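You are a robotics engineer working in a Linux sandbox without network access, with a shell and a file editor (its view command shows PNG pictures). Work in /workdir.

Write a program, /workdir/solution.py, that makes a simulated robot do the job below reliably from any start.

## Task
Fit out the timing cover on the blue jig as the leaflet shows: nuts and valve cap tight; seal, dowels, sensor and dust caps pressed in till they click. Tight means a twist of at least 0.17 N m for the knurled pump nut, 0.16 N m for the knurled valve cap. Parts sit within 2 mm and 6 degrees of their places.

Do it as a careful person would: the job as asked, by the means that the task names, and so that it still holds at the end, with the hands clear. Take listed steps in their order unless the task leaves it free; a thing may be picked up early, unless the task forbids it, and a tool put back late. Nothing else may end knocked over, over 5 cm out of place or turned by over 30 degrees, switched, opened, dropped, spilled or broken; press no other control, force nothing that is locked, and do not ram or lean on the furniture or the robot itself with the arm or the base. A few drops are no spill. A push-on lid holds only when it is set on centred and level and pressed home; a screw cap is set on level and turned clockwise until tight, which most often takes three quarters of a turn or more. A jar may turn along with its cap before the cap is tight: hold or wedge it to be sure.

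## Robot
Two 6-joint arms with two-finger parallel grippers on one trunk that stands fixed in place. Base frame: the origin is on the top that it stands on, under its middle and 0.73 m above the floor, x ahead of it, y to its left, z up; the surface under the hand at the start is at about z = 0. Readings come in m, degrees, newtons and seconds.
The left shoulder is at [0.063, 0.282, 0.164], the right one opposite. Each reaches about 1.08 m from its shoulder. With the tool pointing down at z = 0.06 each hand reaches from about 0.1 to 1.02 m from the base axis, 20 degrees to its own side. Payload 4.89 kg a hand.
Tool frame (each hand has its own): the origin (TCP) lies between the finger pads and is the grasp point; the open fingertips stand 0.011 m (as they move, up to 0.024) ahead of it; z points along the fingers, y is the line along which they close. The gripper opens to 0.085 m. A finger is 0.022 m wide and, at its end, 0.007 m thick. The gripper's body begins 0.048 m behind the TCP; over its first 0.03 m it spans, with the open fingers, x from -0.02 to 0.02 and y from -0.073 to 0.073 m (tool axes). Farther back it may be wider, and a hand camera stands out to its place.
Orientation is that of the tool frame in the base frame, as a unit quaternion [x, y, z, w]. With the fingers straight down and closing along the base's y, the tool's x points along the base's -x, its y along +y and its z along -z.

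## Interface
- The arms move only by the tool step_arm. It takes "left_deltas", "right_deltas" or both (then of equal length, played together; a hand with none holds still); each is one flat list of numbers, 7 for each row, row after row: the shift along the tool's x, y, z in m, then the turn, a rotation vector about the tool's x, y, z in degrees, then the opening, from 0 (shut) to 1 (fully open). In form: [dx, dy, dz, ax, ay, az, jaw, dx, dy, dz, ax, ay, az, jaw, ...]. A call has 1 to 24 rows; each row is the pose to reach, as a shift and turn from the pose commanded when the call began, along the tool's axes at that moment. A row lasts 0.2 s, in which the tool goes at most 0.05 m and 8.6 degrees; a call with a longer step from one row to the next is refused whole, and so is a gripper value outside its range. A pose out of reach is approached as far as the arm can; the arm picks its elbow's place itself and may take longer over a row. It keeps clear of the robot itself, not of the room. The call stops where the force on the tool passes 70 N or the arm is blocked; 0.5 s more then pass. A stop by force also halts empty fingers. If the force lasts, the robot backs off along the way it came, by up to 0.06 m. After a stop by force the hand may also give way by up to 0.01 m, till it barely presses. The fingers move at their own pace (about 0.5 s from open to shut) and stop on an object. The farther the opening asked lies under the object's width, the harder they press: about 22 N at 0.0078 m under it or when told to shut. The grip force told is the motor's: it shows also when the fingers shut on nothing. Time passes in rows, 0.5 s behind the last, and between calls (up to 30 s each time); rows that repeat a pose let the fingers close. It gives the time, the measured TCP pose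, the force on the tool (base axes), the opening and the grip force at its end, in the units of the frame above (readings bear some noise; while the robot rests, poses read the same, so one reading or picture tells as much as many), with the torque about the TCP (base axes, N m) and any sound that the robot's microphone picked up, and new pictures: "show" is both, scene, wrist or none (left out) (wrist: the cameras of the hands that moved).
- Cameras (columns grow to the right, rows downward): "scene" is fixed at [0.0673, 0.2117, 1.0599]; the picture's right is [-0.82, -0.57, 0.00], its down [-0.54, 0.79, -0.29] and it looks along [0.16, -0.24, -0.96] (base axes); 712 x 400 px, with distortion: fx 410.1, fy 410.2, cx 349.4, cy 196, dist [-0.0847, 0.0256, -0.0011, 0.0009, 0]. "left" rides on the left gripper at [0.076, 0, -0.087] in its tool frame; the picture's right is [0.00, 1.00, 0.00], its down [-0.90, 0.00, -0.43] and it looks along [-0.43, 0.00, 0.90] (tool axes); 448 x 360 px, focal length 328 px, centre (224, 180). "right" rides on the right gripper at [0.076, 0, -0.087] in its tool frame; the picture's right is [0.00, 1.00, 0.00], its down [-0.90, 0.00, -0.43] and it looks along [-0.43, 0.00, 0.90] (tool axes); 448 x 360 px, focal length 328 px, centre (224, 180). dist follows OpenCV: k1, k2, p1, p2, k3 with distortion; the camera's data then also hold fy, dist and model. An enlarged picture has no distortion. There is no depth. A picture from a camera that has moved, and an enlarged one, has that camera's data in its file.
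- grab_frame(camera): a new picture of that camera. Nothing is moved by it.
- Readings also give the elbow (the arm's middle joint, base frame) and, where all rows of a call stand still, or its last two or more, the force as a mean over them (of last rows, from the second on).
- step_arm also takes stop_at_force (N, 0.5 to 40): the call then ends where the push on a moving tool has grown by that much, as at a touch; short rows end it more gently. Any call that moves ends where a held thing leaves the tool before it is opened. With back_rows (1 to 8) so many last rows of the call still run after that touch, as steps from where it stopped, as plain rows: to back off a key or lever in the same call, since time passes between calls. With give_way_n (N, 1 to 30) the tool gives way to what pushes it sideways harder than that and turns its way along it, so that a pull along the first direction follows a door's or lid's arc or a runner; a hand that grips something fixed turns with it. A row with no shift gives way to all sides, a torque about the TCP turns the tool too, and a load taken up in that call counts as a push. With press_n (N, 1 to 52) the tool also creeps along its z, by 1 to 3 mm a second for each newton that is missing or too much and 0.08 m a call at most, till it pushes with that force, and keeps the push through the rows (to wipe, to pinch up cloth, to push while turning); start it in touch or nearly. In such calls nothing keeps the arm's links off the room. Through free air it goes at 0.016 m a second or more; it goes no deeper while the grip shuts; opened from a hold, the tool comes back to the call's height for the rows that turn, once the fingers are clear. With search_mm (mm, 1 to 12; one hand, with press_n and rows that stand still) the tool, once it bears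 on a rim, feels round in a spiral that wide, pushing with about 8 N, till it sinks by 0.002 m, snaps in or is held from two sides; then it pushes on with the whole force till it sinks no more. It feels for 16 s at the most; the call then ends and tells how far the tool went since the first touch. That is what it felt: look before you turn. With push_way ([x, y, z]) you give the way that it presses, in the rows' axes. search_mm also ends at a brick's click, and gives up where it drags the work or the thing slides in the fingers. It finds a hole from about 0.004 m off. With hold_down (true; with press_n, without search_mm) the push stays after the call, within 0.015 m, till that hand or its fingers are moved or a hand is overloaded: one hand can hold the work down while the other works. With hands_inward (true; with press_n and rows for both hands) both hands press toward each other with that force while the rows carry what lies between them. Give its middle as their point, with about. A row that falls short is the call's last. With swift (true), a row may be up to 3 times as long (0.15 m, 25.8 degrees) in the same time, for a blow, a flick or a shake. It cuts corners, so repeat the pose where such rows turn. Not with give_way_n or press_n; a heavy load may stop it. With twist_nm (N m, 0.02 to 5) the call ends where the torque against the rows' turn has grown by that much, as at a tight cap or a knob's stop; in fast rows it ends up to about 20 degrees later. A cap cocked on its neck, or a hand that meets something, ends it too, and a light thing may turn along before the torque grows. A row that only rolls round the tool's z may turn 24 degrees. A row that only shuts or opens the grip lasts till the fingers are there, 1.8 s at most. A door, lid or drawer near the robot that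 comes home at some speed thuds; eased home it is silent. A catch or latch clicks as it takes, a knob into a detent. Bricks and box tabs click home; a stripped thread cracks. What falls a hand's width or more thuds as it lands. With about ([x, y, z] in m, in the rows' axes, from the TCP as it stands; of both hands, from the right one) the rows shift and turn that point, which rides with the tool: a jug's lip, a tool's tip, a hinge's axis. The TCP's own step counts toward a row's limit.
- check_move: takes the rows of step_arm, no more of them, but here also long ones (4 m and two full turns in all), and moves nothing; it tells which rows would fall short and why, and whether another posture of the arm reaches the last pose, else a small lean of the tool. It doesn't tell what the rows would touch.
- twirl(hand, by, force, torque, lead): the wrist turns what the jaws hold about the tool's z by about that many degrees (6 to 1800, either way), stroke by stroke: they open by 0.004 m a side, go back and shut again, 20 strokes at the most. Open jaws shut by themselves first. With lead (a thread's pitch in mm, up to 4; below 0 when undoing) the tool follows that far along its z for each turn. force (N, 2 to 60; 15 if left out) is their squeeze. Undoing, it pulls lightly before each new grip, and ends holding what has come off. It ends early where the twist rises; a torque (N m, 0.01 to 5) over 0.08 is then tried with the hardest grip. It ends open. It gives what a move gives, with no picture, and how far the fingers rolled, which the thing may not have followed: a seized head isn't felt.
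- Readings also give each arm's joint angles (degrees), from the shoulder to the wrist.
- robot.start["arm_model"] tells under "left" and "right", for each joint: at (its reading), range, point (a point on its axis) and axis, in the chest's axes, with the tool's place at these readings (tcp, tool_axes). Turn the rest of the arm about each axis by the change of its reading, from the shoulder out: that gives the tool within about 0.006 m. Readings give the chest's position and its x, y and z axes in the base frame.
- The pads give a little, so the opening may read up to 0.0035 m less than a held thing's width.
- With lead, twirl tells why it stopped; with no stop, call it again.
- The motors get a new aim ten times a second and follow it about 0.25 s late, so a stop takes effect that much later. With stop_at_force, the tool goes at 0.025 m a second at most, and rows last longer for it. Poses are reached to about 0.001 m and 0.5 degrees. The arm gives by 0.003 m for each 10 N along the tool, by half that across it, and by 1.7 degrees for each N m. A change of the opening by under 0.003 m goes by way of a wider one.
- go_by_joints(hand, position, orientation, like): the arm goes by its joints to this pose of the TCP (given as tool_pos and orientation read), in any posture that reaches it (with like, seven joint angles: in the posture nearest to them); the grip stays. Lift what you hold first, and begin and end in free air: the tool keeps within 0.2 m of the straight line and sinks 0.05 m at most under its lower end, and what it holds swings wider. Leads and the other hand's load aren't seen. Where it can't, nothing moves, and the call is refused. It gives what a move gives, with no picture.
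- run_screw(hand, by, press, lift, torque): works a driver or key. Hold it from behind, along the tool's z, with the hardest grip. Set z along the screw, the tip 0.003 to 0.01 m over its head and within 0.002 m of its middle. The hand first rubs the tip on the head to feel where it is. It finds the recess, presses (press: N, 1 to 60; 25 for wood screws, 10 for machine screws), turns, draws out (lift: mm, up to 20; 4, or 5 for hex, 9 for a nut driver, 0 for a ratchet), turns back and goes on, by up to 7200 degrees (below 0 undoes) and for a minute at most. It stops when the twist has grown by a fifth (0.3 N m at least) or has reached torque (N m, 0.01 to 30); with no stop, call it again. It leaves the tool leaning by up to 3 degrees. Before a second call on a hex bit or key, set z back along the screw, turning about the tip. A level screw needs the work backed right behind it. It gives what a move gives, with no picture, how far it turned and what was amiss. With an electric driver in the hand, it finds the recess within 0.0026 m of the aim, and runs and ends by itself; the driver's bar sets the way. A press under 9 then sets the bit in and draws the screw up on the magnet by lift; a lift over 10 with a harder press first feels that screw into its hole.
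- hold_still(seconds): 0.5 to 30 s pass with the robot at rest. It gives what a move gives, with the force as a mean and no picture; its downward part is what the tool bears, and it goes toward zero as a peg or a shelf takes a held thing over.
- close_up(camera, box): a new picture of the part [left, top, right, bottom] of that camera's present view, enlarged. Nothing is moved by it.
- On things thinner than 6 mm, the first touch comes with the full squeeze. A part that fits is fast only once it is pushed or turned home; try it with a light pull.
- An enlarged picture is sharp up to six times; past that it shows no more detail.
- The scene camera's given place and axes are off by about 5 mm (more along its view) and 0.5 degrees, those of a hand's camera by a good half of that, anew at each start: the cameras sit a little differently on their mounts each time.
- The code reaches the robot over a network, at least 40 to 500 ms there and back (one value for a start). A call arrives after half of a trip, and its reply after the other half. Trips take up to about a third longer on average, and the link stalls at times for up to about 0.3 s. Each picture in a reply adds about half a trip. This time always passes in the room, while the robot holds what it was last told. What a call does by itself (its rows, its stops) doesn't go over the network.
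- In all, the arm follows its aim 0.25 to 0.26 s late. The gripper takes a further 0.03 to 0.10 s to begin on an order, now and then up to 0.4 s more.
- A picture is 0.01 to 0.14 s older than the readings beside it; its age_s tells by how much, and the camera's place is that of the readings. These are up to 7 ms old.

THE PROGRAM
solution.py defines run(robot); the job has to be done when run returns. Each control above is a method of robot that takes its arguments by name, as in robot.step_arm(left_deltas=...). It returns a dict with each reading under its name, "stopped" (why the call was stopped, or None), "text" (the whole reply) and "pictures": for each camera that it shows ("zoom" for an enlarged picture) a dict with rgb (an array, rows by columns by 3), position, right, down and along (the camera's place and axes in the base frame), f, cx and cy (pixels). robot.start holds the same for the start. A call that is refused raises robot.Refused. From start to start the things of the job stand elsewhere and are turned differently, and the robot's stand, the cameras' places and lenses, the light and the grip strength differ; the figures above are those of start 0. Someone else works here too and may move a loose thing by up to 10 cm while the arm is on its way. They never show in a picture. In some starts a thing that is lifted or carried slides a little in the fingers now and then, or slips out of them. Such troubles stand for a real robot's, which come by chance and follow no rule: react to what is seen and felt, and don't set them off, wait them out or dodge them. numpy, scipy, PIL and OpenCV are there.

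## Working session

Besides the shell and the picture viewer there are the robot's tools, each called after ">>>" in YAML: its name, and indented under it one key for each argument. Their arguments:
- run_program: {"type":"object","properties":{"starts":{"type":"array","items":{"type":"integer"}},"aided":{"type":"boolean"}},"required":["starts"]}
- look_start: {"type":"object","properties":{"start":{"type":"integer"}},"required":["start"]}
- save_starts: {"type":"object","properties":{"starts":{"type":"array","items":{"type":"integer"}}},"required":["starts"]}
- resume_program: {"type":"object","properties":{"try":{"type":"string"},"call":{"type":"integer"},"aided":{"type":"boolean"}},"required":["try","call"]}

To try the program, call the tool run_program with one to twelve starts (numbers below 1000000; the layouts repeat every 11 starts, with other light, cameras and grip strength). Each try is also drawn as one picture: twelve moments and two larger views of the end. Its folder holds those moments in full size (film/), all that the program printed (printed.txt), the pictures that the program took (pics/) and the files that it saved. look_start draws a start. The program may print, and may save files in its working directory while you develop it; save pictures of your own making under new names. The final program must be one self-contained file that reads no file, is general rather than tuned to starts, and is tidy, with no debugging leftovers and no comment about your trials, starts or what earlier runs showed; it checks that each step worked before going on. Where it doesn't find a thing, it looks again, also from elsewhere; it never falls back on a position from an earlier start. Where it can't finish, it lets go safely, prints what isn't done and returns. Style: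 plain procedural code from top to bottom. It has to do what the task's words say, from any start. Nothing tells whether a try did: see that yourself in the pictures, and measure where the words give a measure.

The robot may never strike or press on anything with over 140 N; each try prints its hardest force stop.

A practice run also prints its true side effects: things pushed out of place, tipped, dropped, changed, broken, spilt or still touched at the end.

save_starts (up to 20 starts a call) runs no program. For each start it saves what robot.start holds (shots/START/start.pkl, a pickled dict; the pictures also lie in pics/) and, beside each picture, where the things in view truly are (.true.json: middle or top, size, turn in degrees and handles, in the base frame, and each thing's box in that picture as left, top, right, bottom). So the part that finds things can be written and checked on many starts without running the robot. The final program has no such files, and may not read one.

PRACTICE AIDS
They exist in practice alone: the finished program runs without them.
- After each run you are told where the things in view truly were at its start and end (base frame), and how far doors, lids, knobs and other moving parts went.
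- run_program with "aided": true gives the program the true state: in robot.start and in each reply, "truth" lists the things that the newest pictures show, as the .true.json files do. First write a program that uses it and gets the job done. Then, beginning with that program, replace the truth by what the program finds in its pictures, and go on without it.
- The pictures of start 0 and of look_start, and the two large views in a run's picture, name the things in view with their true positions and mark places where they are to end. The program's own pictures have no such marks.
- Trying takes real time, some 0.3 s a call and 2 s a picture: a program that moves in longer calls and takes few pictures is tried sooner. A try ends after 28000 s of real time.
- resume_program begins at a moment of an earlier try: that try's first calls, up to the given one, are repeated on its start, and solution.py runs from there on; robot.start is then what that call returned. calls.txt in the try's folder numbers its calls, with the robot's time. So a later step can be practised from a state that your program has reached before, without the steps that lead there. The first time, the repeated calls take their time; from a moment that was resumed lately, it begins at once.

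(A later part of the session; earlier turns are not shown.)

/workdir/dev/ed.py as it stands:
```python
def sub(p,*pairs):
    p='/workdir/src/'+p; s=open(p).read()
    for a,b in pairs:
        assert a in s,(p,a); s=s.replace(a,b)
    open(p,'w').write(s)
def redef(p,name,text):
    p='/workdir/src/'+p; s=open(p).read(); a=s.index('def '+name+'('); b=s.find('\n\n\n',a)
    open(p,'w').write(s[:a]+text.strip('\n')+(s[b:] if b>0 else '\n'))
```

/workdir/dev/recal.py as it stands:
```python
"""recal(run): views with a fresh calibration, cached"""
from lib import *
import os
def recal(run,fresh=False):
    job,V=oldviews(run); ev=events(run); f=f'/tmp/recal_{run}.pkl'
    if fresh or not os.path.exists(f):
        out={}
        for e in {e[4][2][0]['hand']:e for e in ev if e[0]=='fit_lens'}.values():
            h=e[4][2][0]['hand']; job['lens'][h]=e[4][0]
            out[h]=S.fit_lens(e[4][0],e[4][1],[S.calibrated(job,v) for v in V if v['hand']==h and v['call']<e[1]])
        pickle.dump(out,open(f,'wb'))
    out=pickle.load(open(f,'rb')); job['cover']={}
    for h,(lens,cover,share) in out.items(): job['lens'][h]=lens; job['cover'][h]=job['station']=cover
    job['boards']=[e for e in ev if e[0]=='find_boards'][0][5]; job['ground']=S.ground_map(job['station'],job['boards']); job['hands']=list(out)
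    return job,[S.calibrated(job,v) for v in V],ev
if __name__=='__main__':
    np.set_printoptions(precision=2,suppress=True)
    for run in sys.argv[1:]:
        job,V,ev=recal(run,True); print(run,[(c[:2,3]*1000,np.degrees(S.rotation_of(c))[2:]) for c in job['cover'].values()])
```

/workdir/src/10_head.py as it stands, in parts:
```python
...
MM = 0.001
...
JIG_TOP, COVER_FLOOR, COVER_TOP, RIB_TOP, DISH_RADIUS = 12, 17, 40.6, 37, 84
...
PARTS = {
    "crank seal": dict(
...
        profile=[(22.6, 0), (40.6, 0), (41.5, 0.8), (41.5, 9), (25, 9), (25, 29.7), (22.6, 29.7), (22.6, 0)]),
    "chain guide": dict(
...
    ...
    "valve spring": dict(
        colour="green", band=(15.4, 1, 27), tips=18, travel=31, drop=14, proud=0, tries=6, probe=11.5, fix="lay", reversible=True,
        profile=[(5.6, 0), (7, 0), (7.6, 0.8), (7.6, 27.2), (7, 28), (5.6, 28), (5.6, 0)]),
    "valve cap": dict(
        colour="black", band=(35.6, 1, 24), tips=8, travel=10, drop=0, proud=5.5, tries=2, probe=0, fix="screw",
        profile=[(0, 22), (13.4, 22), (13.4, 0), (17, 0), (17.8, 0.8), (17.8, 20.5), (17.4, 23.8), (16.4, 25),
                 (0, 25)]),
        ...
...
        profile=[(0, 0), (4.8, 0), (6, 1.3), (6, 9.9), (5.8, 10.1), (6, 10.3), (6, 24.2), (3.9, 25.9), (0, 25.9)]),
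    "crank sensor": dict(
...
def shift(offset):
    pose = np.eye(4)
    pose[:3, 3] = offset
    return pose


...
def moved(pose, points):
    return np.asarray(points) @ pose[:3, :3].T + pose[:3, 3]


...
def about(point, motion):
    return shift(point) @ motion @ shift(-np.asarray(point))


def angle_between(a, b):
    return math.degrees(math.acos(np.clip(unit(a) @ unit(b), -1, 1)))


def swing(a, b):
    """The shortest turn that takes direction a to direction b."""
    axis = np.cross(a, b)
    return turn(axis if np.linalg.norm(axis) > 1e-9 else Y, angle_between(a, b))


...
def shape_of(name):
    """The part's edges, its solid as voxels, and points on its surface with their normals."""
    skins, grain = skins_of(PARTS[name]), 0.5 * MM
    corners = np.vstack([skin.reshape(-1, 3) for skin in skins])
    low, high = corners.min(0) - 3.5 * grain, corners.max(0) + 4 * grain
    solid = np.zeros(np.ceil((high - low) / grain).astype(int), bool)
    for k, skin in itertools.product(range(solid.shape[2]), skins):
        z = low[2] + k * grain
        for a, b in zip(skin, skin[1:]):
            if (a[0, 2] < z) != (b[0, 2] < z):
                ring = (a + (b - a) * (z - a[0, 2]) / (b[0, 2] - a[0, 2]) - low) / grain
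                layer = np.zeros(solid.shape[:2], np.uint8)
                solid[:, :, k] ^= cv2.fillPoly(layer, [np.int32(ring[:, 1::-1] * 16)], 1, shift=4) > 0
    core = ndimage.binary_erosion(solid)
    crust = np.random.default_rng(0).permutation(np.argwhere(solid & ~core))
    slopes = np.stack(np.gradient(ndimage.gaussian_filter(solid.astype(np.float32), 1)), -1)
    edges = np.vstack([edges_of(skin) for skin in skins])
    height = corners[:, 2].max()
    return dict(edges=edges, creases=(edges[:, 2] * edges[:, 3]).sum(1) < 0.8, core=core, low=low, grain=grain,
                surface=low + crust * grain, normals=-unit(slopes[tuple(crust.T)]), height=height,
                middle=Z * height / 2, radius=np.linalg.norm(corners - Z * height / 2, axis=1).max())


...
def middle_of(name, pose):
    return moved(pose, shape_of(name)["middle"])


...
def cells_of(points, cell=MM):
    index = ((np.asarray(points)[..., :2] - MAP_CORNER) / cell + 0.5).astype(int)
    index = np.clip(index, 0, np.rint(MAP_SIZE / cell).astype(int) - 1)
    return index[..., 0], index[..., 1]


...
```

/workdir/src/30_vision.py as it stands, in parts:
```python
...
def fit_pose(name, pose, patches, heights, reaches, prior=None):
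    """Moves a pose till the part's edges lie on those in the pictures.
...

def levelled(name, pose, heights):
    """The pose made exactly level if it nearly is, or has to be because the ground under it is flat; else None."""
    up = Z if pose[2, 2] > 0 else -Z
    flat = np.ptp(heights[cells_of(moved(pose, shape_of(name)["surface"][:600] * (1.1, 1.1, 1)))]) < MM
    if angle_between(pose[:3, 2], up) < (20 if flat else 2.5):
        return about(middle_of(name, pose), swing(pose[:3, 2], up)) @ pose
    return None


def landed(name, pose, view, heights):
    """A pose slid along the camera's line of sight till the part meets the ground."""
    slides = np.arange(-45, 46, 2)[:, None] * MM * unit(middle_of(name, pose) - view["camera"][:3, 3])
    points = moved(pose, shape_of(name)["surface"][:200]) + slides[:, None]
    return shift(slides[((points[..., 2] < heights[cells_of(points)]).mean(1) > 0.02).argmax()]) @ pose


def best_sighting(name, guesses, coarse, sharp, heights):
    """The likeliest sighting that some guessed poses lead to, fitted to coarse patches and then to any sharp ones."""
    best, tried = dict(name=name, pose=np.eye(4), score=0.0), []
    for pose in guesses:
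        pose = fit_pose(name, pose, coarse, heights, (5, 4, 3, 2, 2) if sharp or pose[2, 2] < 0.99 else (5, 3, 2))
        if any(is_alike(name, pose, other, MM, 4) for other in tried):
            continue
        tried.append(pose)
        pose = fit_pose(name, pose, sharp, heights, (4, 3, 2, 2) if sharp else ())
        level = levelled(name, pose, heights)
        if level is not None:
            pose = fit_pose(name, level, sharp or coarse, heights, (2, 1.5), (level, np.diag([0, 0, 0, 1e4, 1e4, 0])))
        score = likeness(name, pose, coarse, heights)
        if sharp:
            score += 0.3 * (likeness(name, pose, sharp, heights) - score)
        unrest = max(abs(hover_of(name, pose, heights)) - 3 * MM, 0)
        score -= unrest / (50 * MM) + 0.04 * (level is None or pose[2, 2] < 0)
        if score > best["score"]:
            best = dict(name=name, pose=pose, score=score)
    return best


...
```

View /workdir/pics/a.png

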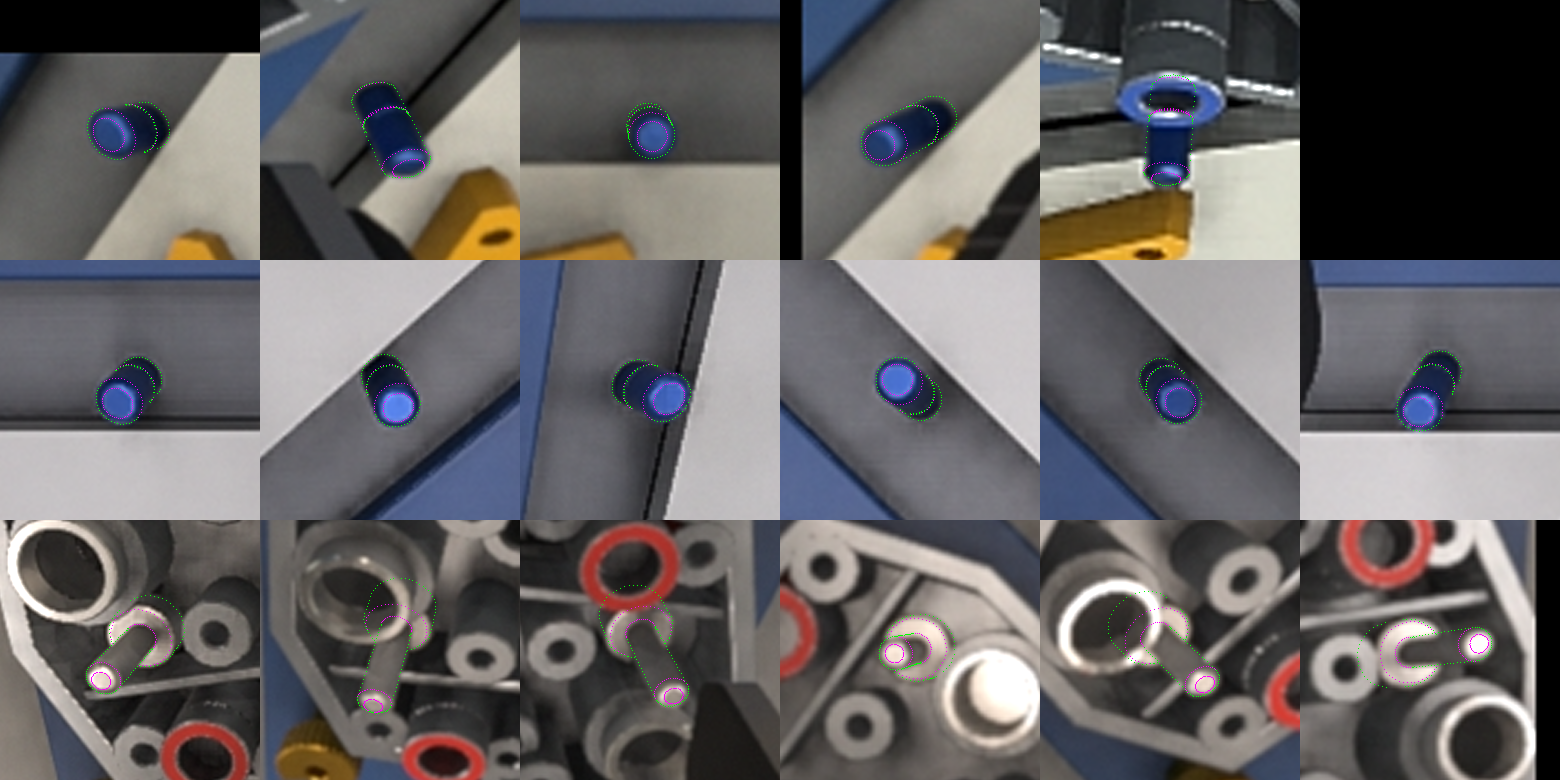

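View /workdir/pics/ba2.png

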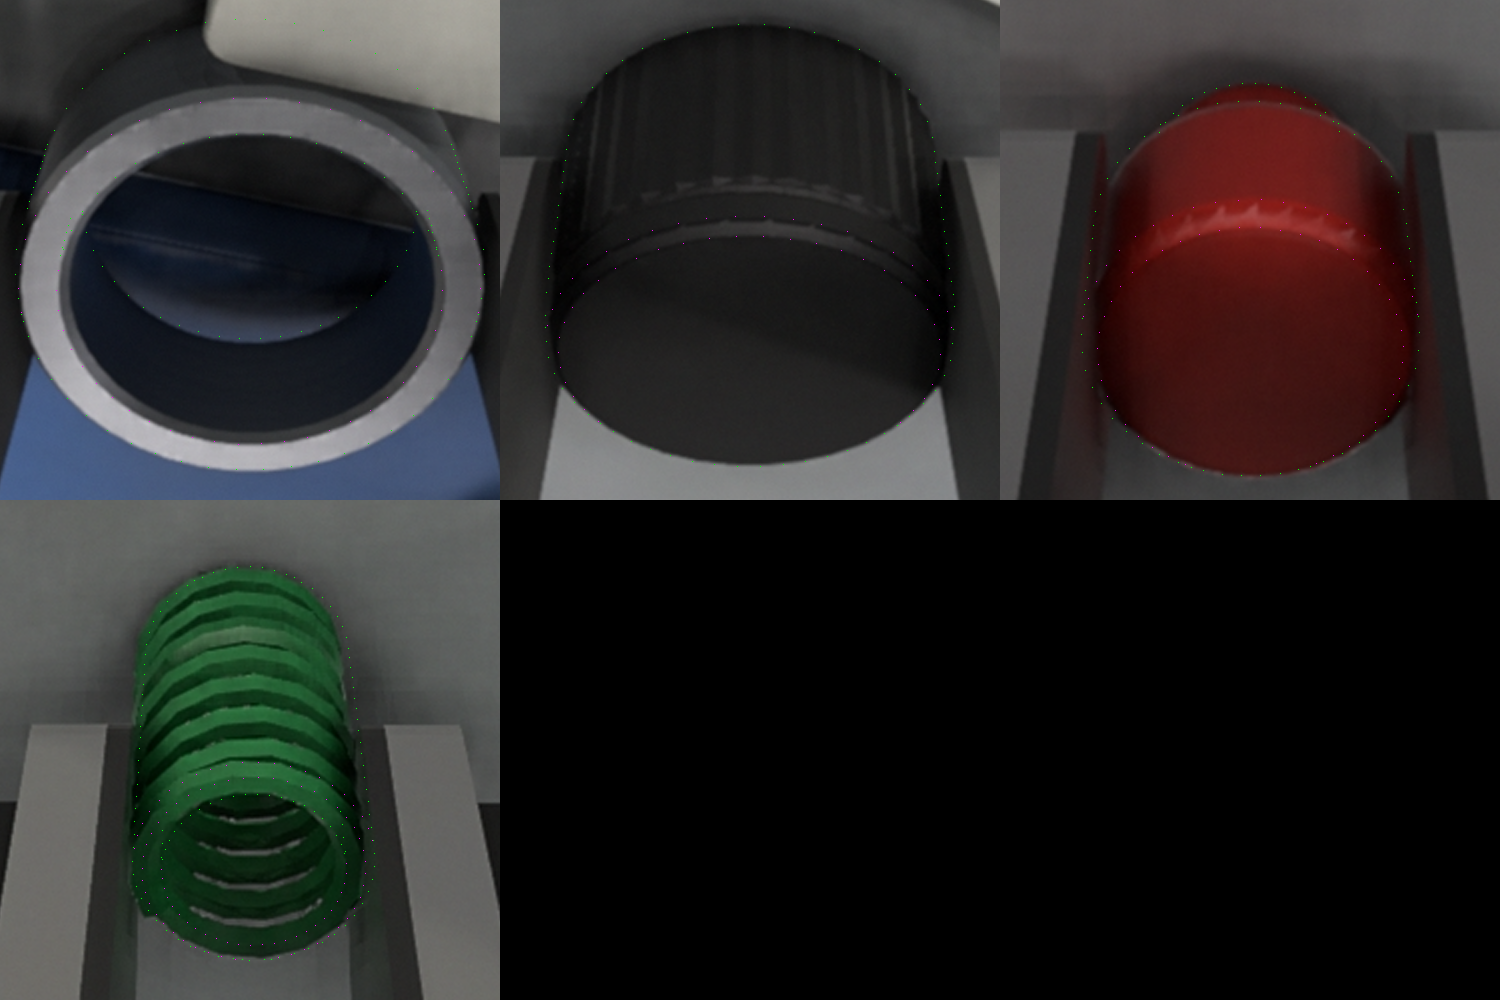

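```bash
cd /workdir/dev; python - <<'E'
from ed import *
sub('10_head.py',('(6, 9.9), (5.8, 10.1), (6, 10.3), (6, 24.2), (3.9, 25.9), (0, 25.9)]','(6, 24.2), (3.9, 25.9), (0, 25.9)], groove=(6, 10.1)'),
('(17.8, 0.8), (17.8, 20.5), (17.4, 23.8), (16.4, 25)','(18.4, 1.1), (18.4, 20.2), (17.9, 23.9), (16.8, 25)'),
('[(5.6, 0), (7, 0), (7.6, 0.8), (7.6, 27.2), (7, 28), (5.6, 28), (5.6, 0)]','[(5.6, 0), (7.2, 0), (7.8, 0.8), (7.8, 27.2), (7.2, 28), (5.6, 28), (5.6, 0)]'),
('band=(35.6,','band=(36.4,'),('band=(15.4,','band=(16,'),
('''    height = corners[:, 2].max()
    return dict(edges=edges, creases=(edges[:, 2] * edges[:, 3]).sum(1) < 0.8, core=core, low=low, grain=grain,
                surface''','''    creases = (edges[:, 2] * edges[:, 3]).sum(1) < 0.8
    creases |= abs(edges[:, 0, 2] - PARTS[name].get("groove", -1) * MM) < 1e-6
    height = corners[:, 2].max()
    return dict(edges=edges, creases=creases, core=core, low=low, grain=grain,
                surface'''),('(6, 1.3), (6, 24.2)','(6, 1.3), (6, 10.1), (6, 24.2)'),('groove=(6, 10.1)','groove=10.1'))
sub('30_vision.py',('.mean(1) > 0.02).argmax()','.mean(1) > 0.12).argmax()'),
('''        level = levelled(name, pose, heights)
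        if level is not None:
            pose = fit_pose(name, level, sharp or coarse, heights, (2, 1.5), (level, np.diag([0, 0, 0, 1e4, 1e4, 0])))
''','''        level = levelled(name, pose, heights)
        if level:
            pose = fit_pose(name, level[0], sharp or coarse, heights, (2, 1.5), level)
'''))
redef('30_vision.py','levelled','''
def levelled(name, pose, heights):
    """A prior that holds a pose level if it nearly is, or has to be because the ground under it is flat; else None."""
    up, surface = Z if pose[2, 2] > 0 else -Z, shape_of(name)["surface"][:600]
    ground = heights[cells_of(moved(pose, surface * (1.1, 1.1, 1)))]
    if angle_between(pose[:3, 2], up) > (20 if np.ptp(ground) < MM else 2.5):
        return None
    pose = about(middle_of(name, pose), swing(pose[:3, 2], up)) @ pose
    hover = middle_of(name, pose)[2] - shape_of(name)["middle"][2] - ground.max()
    rests = abs(hover) < 3 * MM and ground.max() < COVER_FLOOR * MM
    return shift(-rests * hover * Z) @ pose, np.diag([0, 0, rests * 10 / MM, 1e4, 1e4, 0])''')
E
python s2.py | grep True; python e2.py
```

```text
Traceback (most recent call last):
  File "/workdir/dev/s2.py", line 11, in <module>
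    p=S.locate(name,views,H,spot,8*MM+.8*S.shape_of(name)['radius'],upright=True); print(np.round(spot*1000),S.shows_colour(views,H,spot,col),round(p['score'],2),np.round(S.middle_of(name,p['pose'])*1000))
  File "/workdir/src/30_vision.py", line 330, in locate
    best = best_sighting(name, guesses, coarse, sharp, heights)
  File "/workdir/src/30_vision.py", line 306, in best_sighting
    level = levelled(name, pose, heights)
  File "/workdir/src/30_vision.py", line 287, in levelled
    return shift(-rests * hover * Z) @ pose, np.diag([0, 0, rests * 10 / MM, 1e4, 1e4, 0])
                 ^^^^^^
TypeError: The numpy boolean negative, the `-` operator, is not supported, use the `~` operator or the logical_not function instead.
Traceback (most recent call last):
  File "/workdir/dev/e2.py", line 12, in <module>
    p=S.locate(c['name'],c['views'],c['heights'],c['spot'],14*MM,fine=True); t=c['truth']
  File "/workdir/src/30_vision.py", line 330, in locate
    best = best_sighting(name, guesses, coarse, sharp, heights)
  File "/workdir/src/30_vision.py", line 306, in best_sighting
    level = levelled(name, pose, heights)
  File "/workdir/src/30_vision.py", line 287, in levelled
    return shift(-rests * hover * Z) @ pose, np.diag([0, 0, rests * 10 / MM, 1e4, 1e4, 0])
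                 ^^^^^^
TypeError: The numpy boolean negative, the `-` operator, is not supported, use the `~` operator or the logical_not function instead.
```

```bash
cd /workdir && cat build.sh && wc -l src/*.py && cat src/10_head.py
```

```text
#!/bin/sh
# build.sh [dev [extra.py]] : joins src into solution.py
cd /workdir
cat src/[0-9]*.py > solution.py
[ "$1" = dev ] && cat dev/trace.py $2 >> solution.py
python -c "import ast;ast.parse(open('solution.py').read())" && wc -l solution.py
  361 src/10_head.py
  291 src/20_motion.py
  543 src/30_vision.py
  221 src/40_looking.py
  163 src/50_planning.py
  221 src/55_handling.py
   69 src/60_job.py
 1869 total
"""Fits out the timing cover on the blue jig, in the order of its leaflet.

The hand cameras find the jig and are calibrated on the cover's own features. Each part is then found by its shape
and colour, stood upright if need be, carried to its seat, set in, pressed or screwed home, and checked.
Poses are 4 x 4 matrices in the base frame, in metres; the tables of dimensions are in millimetres.
"""
import functools
import itertools
import math
import re

import cv2
import numpy as np
from scipy import ndimage
from scipy.spatial.distance import cdist
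from scipy.spatial.transform import Rotation

MM = 0.001
X, Y, Z = np.eye(3)

# The robot. The figures are those of the right arm; the left one is its mirror image.
HANDS = ("right", "left")
MIRROR = {"right": np.eye(4), "left": np.diag([1.0, -1.0, 1.0, 1.0])}
ARM_BASE = np.array([0.06, -0.42, 0])
LINKS = np.array([  # length, overhang before and beyond, radius
    (0.164, -0.02, 0, 0.066), (0.138, 0, 0.02, 0.06), (0.425, 0, 0, 0.052), (0.131, 0.01, -0.02, 0.056),
    (0.392, 0, 0, 0.04), (0.127, 0.02, 0, 0.041), (0.1, 0.02, 0, 0.041), (0.242, 0.02, -0.1, 0.041)])
JOINT_RANGE = np.radians([(-150, 150), (-55, 100), (14, 157.5), (-60, 268), (25, 155), (-170, 170)])
PARKED = np.radians([-80, -15, 100, 85, 90, 0])
POST = np.array([(0, 0, 0.02, 0.055), (0, 0, 0.07, 0.05), (0, 0, 0.12, 0.05)]
                + [(-0.04 - 0.015 * k, 0, 0.12 + 0.05 * k, 0.04) for k in range(12)])
FEET = [(60, -420, 20, 76), (60, 420, 20, 76), (0, 0, 50, 50)]  # x, y, top, radius
FINGER = [(0.011, 0.007, 0, 0.006), (0.011, 0.014, 0.006, 0.038), (0.02, 0.032, 0.038, 0.058)]  # half width, thickness,
HAND_BOXES = [((-0.02, 0.02), (-0.07, 0.07), (-0.095, -0.05)), ((-0.038, 0.038), (-0.038, 0.038), (-0.1, -0.065)),
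              ((0.04, 0.1), (-0.025, 0.025), (-0.125, -0.075)), ((-0.055, -0.03), (-0.025, 0.025), (-0.125, -0.085))]
FULL_WIDTH, BODY_MARGIN, MAX_ROWS = 0.085, 0.01, 24
DOWN = np.diag([-1.0, 1.0, -1.0, 1.0])
MOUNT = np.array([[0, -0.90283, -0.43, 0.0763], [1, 0, 0, 0], [0, -0.43, 0.90283, -0.0866], [0, 0, 0, 1]])
FOCAL, PICTURE = 327.7, np.array([448, 360])

# The work station, measured from the point of the bench under the cover's crank bore.
JIG = [(-162, -207), (182, -207), (182, 173), (-162, 173)]
COVER = [(170, 3), (170, -17), (129, -26), (69, -103), (58, -152), (-21, -198), (-55, -198), (-75, -168),
         (-90, -99), (-130, -99), (-152, -55), (-152, -10), (-116, 7), (-68, 67), (-39, 117), (-36, 157)]
BOLT_BOSSES = [(158, -7), (118, -19), (88, -60), (57, -98), (-34, -185), (-61, -168), (-83, -89), (-122, -86),
               (-108, -4), (-57, 58), (-26, 139), (30, 94), (98, 45), (-98, -50)]
BOSSES = [(x, y, 40.6, 8.7, 4.05) for x, y in BOLT_BOSSES] + [  # x, y, top, outer radius, inner radius
    (0, 0, 42.2, 50, 42.5), (0, -142, 43.2, 34, 27.3), (-130, -30, 51, 12.6, 10.4), (108, 22, 51, 12.9, 8.8),
    (99, -36, 50.7, 11.1, 6.3), (2, 112, 50.7, 11.1, 6.3), (52, -76, 50.8, 12, 7.4), (-102, -82, 50.8, 12, 7.4)]
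STUMPS = [(47, -145, 43, 9.5), (-30, -108, 43, 9.5), (47, -145, 63.5, 3), (-30, -108, 63.5, 3),  # x, y, top, radius
          (32, 60, 42.5, 7.5), (-32, 60, 42.5, 7.5), (32, 60, 59, 3.5), (-32, 60, 59, 3.5), (-130, -30, 41, 17),
          (-95, -12, 34, 10), (76, 88, 34, 6.5), (104, -75, 34, 6.5), (-58, 100, 34, 6.5), (-92, -142, 34, 6.5),
          (-144, -189, 14, 7), (-144, 155, 14, 7), (164, -189, 14, 7), (164, 155, 14, 7)]
HOLLOWS = [(0, 0, 31, 42), (0, 0, 12, 33), (0, -142, 25, 27), (-130, -30, 20, 10)]  # x, y, floor, radius
RIBS = [[(-43, -76), (-41, -178)], [(-61, -71), (-64, -160)], [(-71, -60), (-138, -69)], [(85, 5), (150, 3)]]
JIG_TOP, COVER_FLOOR, COVER_TOP, RIB_TOP, DISH_RADIUS = 12, 17, 40.6, 37, 84
LEAFLET_FOOT, LEAFLET_RUN, LEAFLET_TOP, LEAFLET_SIDES, WALL = 190, 135, 270, (-235, 201), 390
BENCH_SIDES, BENCH_DEPTH = (-525, 560), (-340, 270)
BOARD, BOARD_TOP = [(-140, -80), (140, -80), (140, 80), (-140, 80)], 15
CALIBRATION_VIEWS = [(70, -20, -130, 25), (-70, -40, -50, 42), (10, -100, 20, 25), (0, 50, 70, 42),  # x, y, roll, pitch
                     (-50, -70, 140, 25)]

# Maps of the bench have rows along x and columns along y.
MAP_CORNER, MAP_SIZE = np.array([-0.3, -1.4]), np.array([1.3, 2.8])

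# Colours as ranges of ln(red / green), ln(green / blue) and ln(brightness / that of the bench).
COLOURS = {
    "red": [(0.55, 9), (-0.2, 0.3), (-9, 9)],
    "brown": [(0.22, 0.9), (0.02, 0.45), (-9, 9)],
    "yellow": [(0.08, 0.55), (0.45, 9), (-9, 9)],
    "green": [(-9, -0.18), (0.12, 9), (-9, 9)],
    "blue": [(-9, -0.18), (-9, -0.36), (-9, 9)],
    "pale blue": [(-9, -0.07), (-9, -0.13), (-9, 9)],
    "black": [(-0.15, 0.15), (-0.2, 0.15), (-9, -0.4)],
    "steel": [(-0.5, 0.1), (-0.45, 0.1), (-1.1, 9)],
}
GREYS = ("black", "steel")

# How like a part a sighting must be to be worth a closer look, to be believed after one, and to leave no doubt.
LIKELY, PROVEN, SURE = 0.48, 0.55, 0.75

# The parts, each with its foot at z = 0.
#   profile: its turned outline (radius, z), from the foot up the outside
#   band:    width, lowest and highest z of the stretch that the fingers hold
#   tips:    where the fingertips should end when they come from above
#   travel:  how far it goes in after it has met the mouth of its seat
#   drop:    how much of that it may go by itself, where the fingers cannot follow
#   proud:   how much of it is left for pressing or screwing
#   tries:   how often it is simply tried again where it catches, before the tool feels round
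#   probe:   the opening at which the fingertips bear on its top
#   fix:     how it is made fast
PARTS = {
    "crank seal": dict(
        colour="brown", band=(50, 9.5, 30), tips=11, travel=11, drop=0, proud=1, tries=9, probe=40, fix="press",
        profile=[(22.6, 0), (40.6, 0), (41.5, 0.8), (41.5, 9), (25, 9), (25, 29.7), (22.6, 29.7), (22.6, 0)]),
    "chain guide": dict(
        colour="yellow", band=(24.7, 0, 14), tips=3, travel=16, drop=3, proud=0, tries=2, probe=0, fix="lay",
        plate=[(-43.7, -12.4), (43.7, -12.4), (46.2, -5), (40.8, 1.9), (31.2, 7), (16.8, 11.1), (0, 12.3),
               (-16.8, 11.1), (-31.2, 7), (-40.8, 1.9), (-46.2, -5)],
        thickness=14, holes=[(32, -3.4, 4.4), (-32, -3.4, 4.4)], repeat=360, azimuths=(0, 180), reversible=True),
    "pump liner": dict(
        colour="steel", band=(53, 1, 17), tips=9.5, travel=18, drop=12, proud=0, tries=2, probe=33, fix="lay", reversible=True,
        profile=[(21.2, 0), (25.5, 0), (26.5, 1.4), (26.5, 16.7), (25.5, 18.1), (21.2, 18.1), (21.2, 0)]),
    "pump rotor": dict(
        colour="steel", band=(14, 18, 42), tips=24, travel=18, drop=0, proud=0, tries=2, probe=0, fix="lay",
        plate=[((18.3 - 1.7 * math.cos(9 * a)) * math.cos(a), (18.3 - 1.7 * math.cos(9 * a)) * math.sin(a))
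               for a in np.radians(np.arange(0, 360, 4))],
        thickness=17.8, repeat=40, profile=[(8, 17.8), (7, 17.8), (7, 42), (4.7, 44), (0, 44)]),
    "pump flange": dict(
        colour="steel", band=(25, 5.5, 17.5), tips=6.5, travel=26, drop=0, proud=0, tries=2, probe=19, fix="lay",
        plate=[(55.6, -0.2), (52.3, 4.3), (19.1, 26.3), (10, 30.9), (-30, 43.1), (-35.3, 41.3), (-38.6, 36.8),
               (-38.6, 31.2), (-30.9, -10), (-26.3, -19.1), (-19.1, -26.3), (-10, -30.9), (0, -32.5), (10, -30.9),
               (19.1, -27.4), (52.3, -10.3), (55.6, -5.8)],
        thickness=5, holes=[(47, -3, 3.8), (-30, 34, 3.8)], repeat=360,
        profile=[(13.5, 5), (12.4, 5), (12.4, 17.4), (12, 18), (8.1, 18), (8.1, 0), (9, 0)]),
    "pump nut": dict(
        colour="yellow", band=(25.8, 15, 24.6), tips=12, travel=15, drop=0, proud=7, tries=2, probe=0, fix="screw",
        profile=[(3.9, 0), (6.5, 0), (7.3, 0.6), (7.3, 14), (11.8, 14), (12.9, 15.3), (12.9, 24.4), (11.9, 26.1),
                 (3.9, 26.1), (3.9, 0)]),
    "valve piston": dict(
        colour="steel", band=(8.4, 12, 40.4), tips=30, travel=31, drop=8, proud=0, tries=2, probe=0, fix="lay",
        profile=[(0, 0), (8.4, 0), (9.3, 1.4), (9.3, 10.2), (8.4, 11.8), (4.2, 11.8), (4.2, 40.4), (2.3, 42), (0, 42)]),
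    "valve spring": dict(
        colour="green", band=(16, 1, 27), tips=18, travel=31, drop=14, proud=0, tries=6, probe=11.5, fix="lay", reversible=True,
        profile=[(5.6, 0), (7.2, 0), (7.8, 0.8), (7.8, 27.2), (7.2, 28), (5.6, 28), (5.6, 0)]),
    "valve cap": dict(
        colour="black", band=(36.4, 1, 24), tips=8, travel=10, drop=0, proud=5.5, tries=2, probe=0, fix="screw",
        profile=[(0, 22), (13.4, 22), (13.4, 0), (17, 0), (18.4, 1.1), (18.4, 20.2), (17.9, 23.9), (16.8, 25),
                 (0, 25)]),
    "dowel": dict(
        colour="blue", band=(12, 1.3, 24.2), tips=12.5, travel=10, drop=0, proud=2.5, tries=0, probe=0, fix="press",
        profile=[(0, 0), (4.8, 0), (6, 1.3), (6, 10.1), (6, 24.2), (3.9, 25.9), (0, 25.9)], groove=10.1),
    "crank sensor": dict(
        colour="black", band=(20, 15.2, 32.5), tips=16.5, travel=10, drop=0, proud=2.5, tries=0, probe=0, fix="press",
        profile=[(0, 0), (6.7, 0), (8, 1.2), (8, 10), (11.8, 10), (12.4, 10.6), (12.4, 14.9), (10, 15), (10, 32.5),
                 (7.6, 34.5), (6, 34.5), (6, 42.5), (5.3, 43), (0, 43)]),
    "dust cap": dict(
        colour="red", band=(21, 9.6, 21), tips=10.8, travel=9, drop=0, proud=2.5, tries=0, probe=0, fix="press",
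        profile=[(0, 0), (5.9, 0), (7.1, 1.3), (7.1, 9.3), (10.4, 9.4), (10.4, 21), (9.3, 22.4), (0, 22.4)]),
}

# The threads' lead, the twist in N m that counts as tight, and how far short of its depth a part still counts as in.
LEAD, TIGHT, SLACK = 1.2 * MM, 0.25, 1.5 * MM

# The leaflet's steps: each part, and the place of its foot on the cover.
STEPS = [
    ("crank seal", (0, 0, 31.5)), ("chain guide", (0, 63.4, 42.8)),
    ("pump liner", (0, -142, 25)), ("pump rotor", (0, -142, 25)), ("pump flange", (0, -142, 43.3)),
    ("pump nut", (47, -145, 48.3)), ("pump nut", (-30, -108, 48.3)),
    ("valve piston", (-130, -30, 18.3)), ("valve spring", (-130, -30, 30.4)), ("valve cap", (-130, -30, 41.5)),
    ("dowel", (99, -36, 40.6)), ("dowel", (2, 112, 40.6)),
    ("crank sensor", (108, 22, 41.4)), ("dust cap", (52, -76, 42.3)), ("dust cap", (-102, -82, 42.3)),
]


# ---------------------------------------------------------------------------------------------------- geometry

def unit(vectors):
    vectors = np.asarray(vectors, float)
    return vectors / (np.linalg.norm(vectors, axis=-1, keepdims=True) + 1e-12)


def shift(offset):
    pose = np.eye(4)
    pose[:3, 3] = offset
    return pose


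def spin(rotation_vector):
    pose = np.eye(4)
    pose[:3, :3] = cv2.Rodrigues(np.asarray(rotation_vector, float))[0]
    return pose


def turn(axis, degrees):
    return spin(unit(axis) * math.radians(degrees))


def inverse(pose):
    return np.linalg.inv(pose)


def moved(pose, points):
    return np.asarray(points) @ pose[:3, :3].T + pose[:3, 3]


def rotation_of(pose):
    return Rotation.from_matrix(pose[:3, :3]).as_rotvec()


def departure(pose, other):
    """How a pose differs from another: the shift and the turn, both in the base's axes."""
    return np.r_[(pose - other)[:3, 3], rotation_of(pose @ inverse(other))]


def nudged(pose, change):
    return shift(change[:3]) @ about(pose[:3, 3], spin(change[3:6])) @ pose


def about(point, motion):
    return shift(point) @ motion @ shift(-np.asarray(point))


def angle_between(a, b):
    return math.degrees(math.acos(np.clip(unit(a) @ unit(b), -1, 1)))


def swing(a, b):
    """The shortest turn that takes direction a to direction b."""
    axis = np.cross(a, b)
    return turn(axis if np.linalg.norm(axis) > 1e-9 else Y, angle_between(a, b))


def distance(a, b):
    return float(np.linalg.norm(np.asarray(a) - b))


def level_points(outline, z):
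    """Points in metres from an outline and a height in millimetres."""
    return np.column_stack([outline, np.full(len(outline), z)]) * MM


def circle(x, y, radius, count=48):
    angles = np.arange(count) * 2 * math.pi / count
    return np.column_stack([x + radius * np.cos(angles), y + radius * np.sin(angles)])


def subdivided(outline, spacing):
    corners = np.array(outline, float)
    return np.vstack([np.linspace(a, b, math.ceil(distance(a, b) / spacing), endpoint=False)
                      for a, b in zip(corners, np.roll(corners, -1, axis=0))])


# ------------------------------------------------------------------------------------------------ part shapes

def skins_of(part):
    """The part's surfaces, each a stack of closed rings of points."""
    skins = []
    if "plate" in part:
        plate, top = subdivided(part["plate"], 3), part["thickness"]
        skins.append([level_points(plate * size, z) for size, z in ((0, 0), (1, 0), (1, top), (0, top))])
        for x, y, r in part.get("holes", ()):
            skins.append([level_points(circle(x, y, r + lip, 24), z) for lip, z in ((1, top), (0, top), (0, 0), (1, 0))])
    if "profile" in part:
        profile = part["profile"]
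        profile = profile + profile[1:2] if profile[0] == profile[-1] else profile
        skins.append([level_points(circle(0, 0, r), z) for r, z in profile])
    return [np.array(skin) for skin in skins]


def edges_of(skin):
    """Short pieces of a skin's edges; each row holds the middle, the run and the normals of the two faces."""
    ahead = np.roll(skin, -1, axis=1)
    normals = unit(np.cross(ahead[:-1] - skin[1:], ahead[1:] - skin[:-1]))
    rows = [np.stack([(skin + ahead)[1:-1] / 2, (ahead - skin)[1:-1], normals[:-1], normals[1:]], 2).reshape(-1, 4, 3)]
    for low, high, normal in zip(skin, skin[1:], normals):
        count = math.ceil(abs(high[0, 2] - low[0, 2]) / (1.5 * MM))
        for k in range(count):
            run = (high - low) / count
            rows.append(np.stack([low + (k + 0.5) * run, run, normal, np.roll(normal, 1, axis=0)], 1))
    return np.vstack(rows)


@functools.cache
def shape_of(name):
    """The part's edges, its solid as voxels, and points on its surface with their normals."""
    skins, grain = skins_of(PARTS[name]), 0.5 * MM
    corners = np.vstack([skin.reshape(-1, 3) for skin in skins])
    low, high = corners.min(0) - 3.5 * grain, corners.max(0) + 4 * grain
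    solid = np.zeros(np.ceil((high - low) / grain).astype(int), bool)
    for k, skin in itertools.product(range(solid.shape[2]), skins):
        z = low[2] + k * grain
        for a, b in zip(skin, skin[1:]):
            if (a[0, 2] < z) != (b[0, 2] < z):
                ring = (a + (b - a) * (z - a[0, 2]) / (b[0, 2] - a[0, 2]) - low) / grain
                layer = np.zeros(solid.shape[:2], np.uint8)
                solid[:, :, k] ^= cv2.fillPoly(layer, [np.int32(ring[:, 1::-1] * 16)], 1, shift=4) > 0
    core = ndimage.binary_erosion(solid)
    crust = np.random.default_rng(0).permutation(np.argwhere(solid & ~core))
    slopes = np.stack(np.gradient(ndimage.gaussian_filter(solid.astype(np.float32), 1)), -1)
    edges = np.vstack([edges_of(skin) for skin in skins])
    creases = (edges[:, 2] * edges[:, 3]).sum(1) < 0.8
    creases |= abs(edges[:, 0, 2] - PARTS[name].get("groove", -1) * MM) < 1e-6
    height = corners[:, 2].max()
    return dict(edges=edges, creases=creases, core=core, low=low, grain=grain,
                surface=low + crust * grain, normals=-unit(slopes[tuple(crust.T)]), height=height,
                middle=Z * height / 2, radius=np.linalg.norm(corners - Z * height / 2, axis=1).max())


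def is_inside(shape, points):
    index = np.clip(np.rint((points - shape["low"]) / shape["grain"]).astype(int), 0, np.array(shape["core"].shape) - 1)
    return shape["core"][index[..., 0], index[..., 1], index[..., 2]]


def is_exposed(shape, points, eye):
    """Which points of a part the part itself does not hide from an eye in its own frame."""
    steps = np.arange(1.0 * MM, 2 * shape["radius"], 1.2 * MM)
    return ~is_inside(shape, points[:, None] + unit(eye - points)[:, None] * steps[:, None]).any(1)


def middle_of(name, pose):
    return moved(pose, shape_of(name)["middle"])


# ------------------------------------------------------------------------------------------------- height maps

def cells_of(points, cell=MM):
    index = ((np.asarray(points)[..., :2] - MAP_CORNER) / cell + 0.5).astype(int)
    index = np.clip(index, 0, np.rint(MAP_SIZE / cell).astype(int) - 1)
    return index[..., 0], index[..., 1]


def blank_map(cell=MM):
    return np.zeros(np.rint(MAP_SIZE / cell).astype(int), np.float32)


def map_points(heights, cell):
    rows, columns = np.indices(heights.shape)
    return np.stack([MAP_CORNER[0] + rows * cell, MAP_CORNER[1] + columns * cell, heights], -1)


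def paint(heights, pose, outline, top):
    rows, columns = cells_of(moved(pose, level_points(outline, 0)))
    cv2.fillPoly(heights, [np.column_stack([columns, rows]).astype(np.int32)], top * MM)


def ground_map(cover, boards):
    """Heights of all that is not a part: boards, jig, cover, leaflet, wall and the stations to either side."""
    heights = blank_map()
    for board in boards:
        paint(heights, board, BOARD, BOARD_TOP)
    paint(heights, cover, JIG, JIG_TOP)
    paint(heights, cover, COVER, COVER_TOP)
    heights[cv2.erode(heights, np.ones((11, 11))) > COVER_FLOOR * MM] = COVER_FLOOR * MM
    for outline in RIBS + [circle(0, 0, DISH_RADIUS)]:
        paint(heights, cover, outline, RIB_TOP)
    for x, y, top, radius, *_ in sorted(BOSSES + STUMPS, key=lambda boss: boss[2]) + HOLLOWS:
        paint(heights, cover, circle(x, y, radius), top)
    for x, y, top, radius in FEET:
        paint(heights, np.eye(4), circle(x, y, radius), top)
    x, y, _ = np.moveaxis(moved(inverse(cover), map_points(heights, MM)) / MM, -1, 0)
    beyond = (y < BENCH_SIDES[0] - 20) | (y > BENCH_SIDES[1] + 100)
    sloped = (x > LEAFLET_FOOT) & (beyond | (y > LEAFLET_SIDES[0]) & (y < LEAFLET_SIDES[1]))
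    heights[sloped] = np.minimum((x[sloped] - LEAFLET_FOOT) / LEAFLET_RUN, 1) * LEAFLET_TOP * MM + 12 * MM
    heights[beyond] = np.maximum(heights[beyond], np.where(abs(y[beyond]) > 720, 0.12, 0.045))
    heights[x > WALL] = 2.0
    return heights


def with_parts(heights, parts):
    heights = heights.copy()
    for part in parts:
        points = moved(part["pose"], shape_of(part["name"])["surface"])
        np.maximum.at(heights, cells_of(points), points[:, 2].astype(np.float32))
    return heights


def gap_under(heights, points):
    return float((points[..., 2] - heights[cells_of(points)]).min())
```

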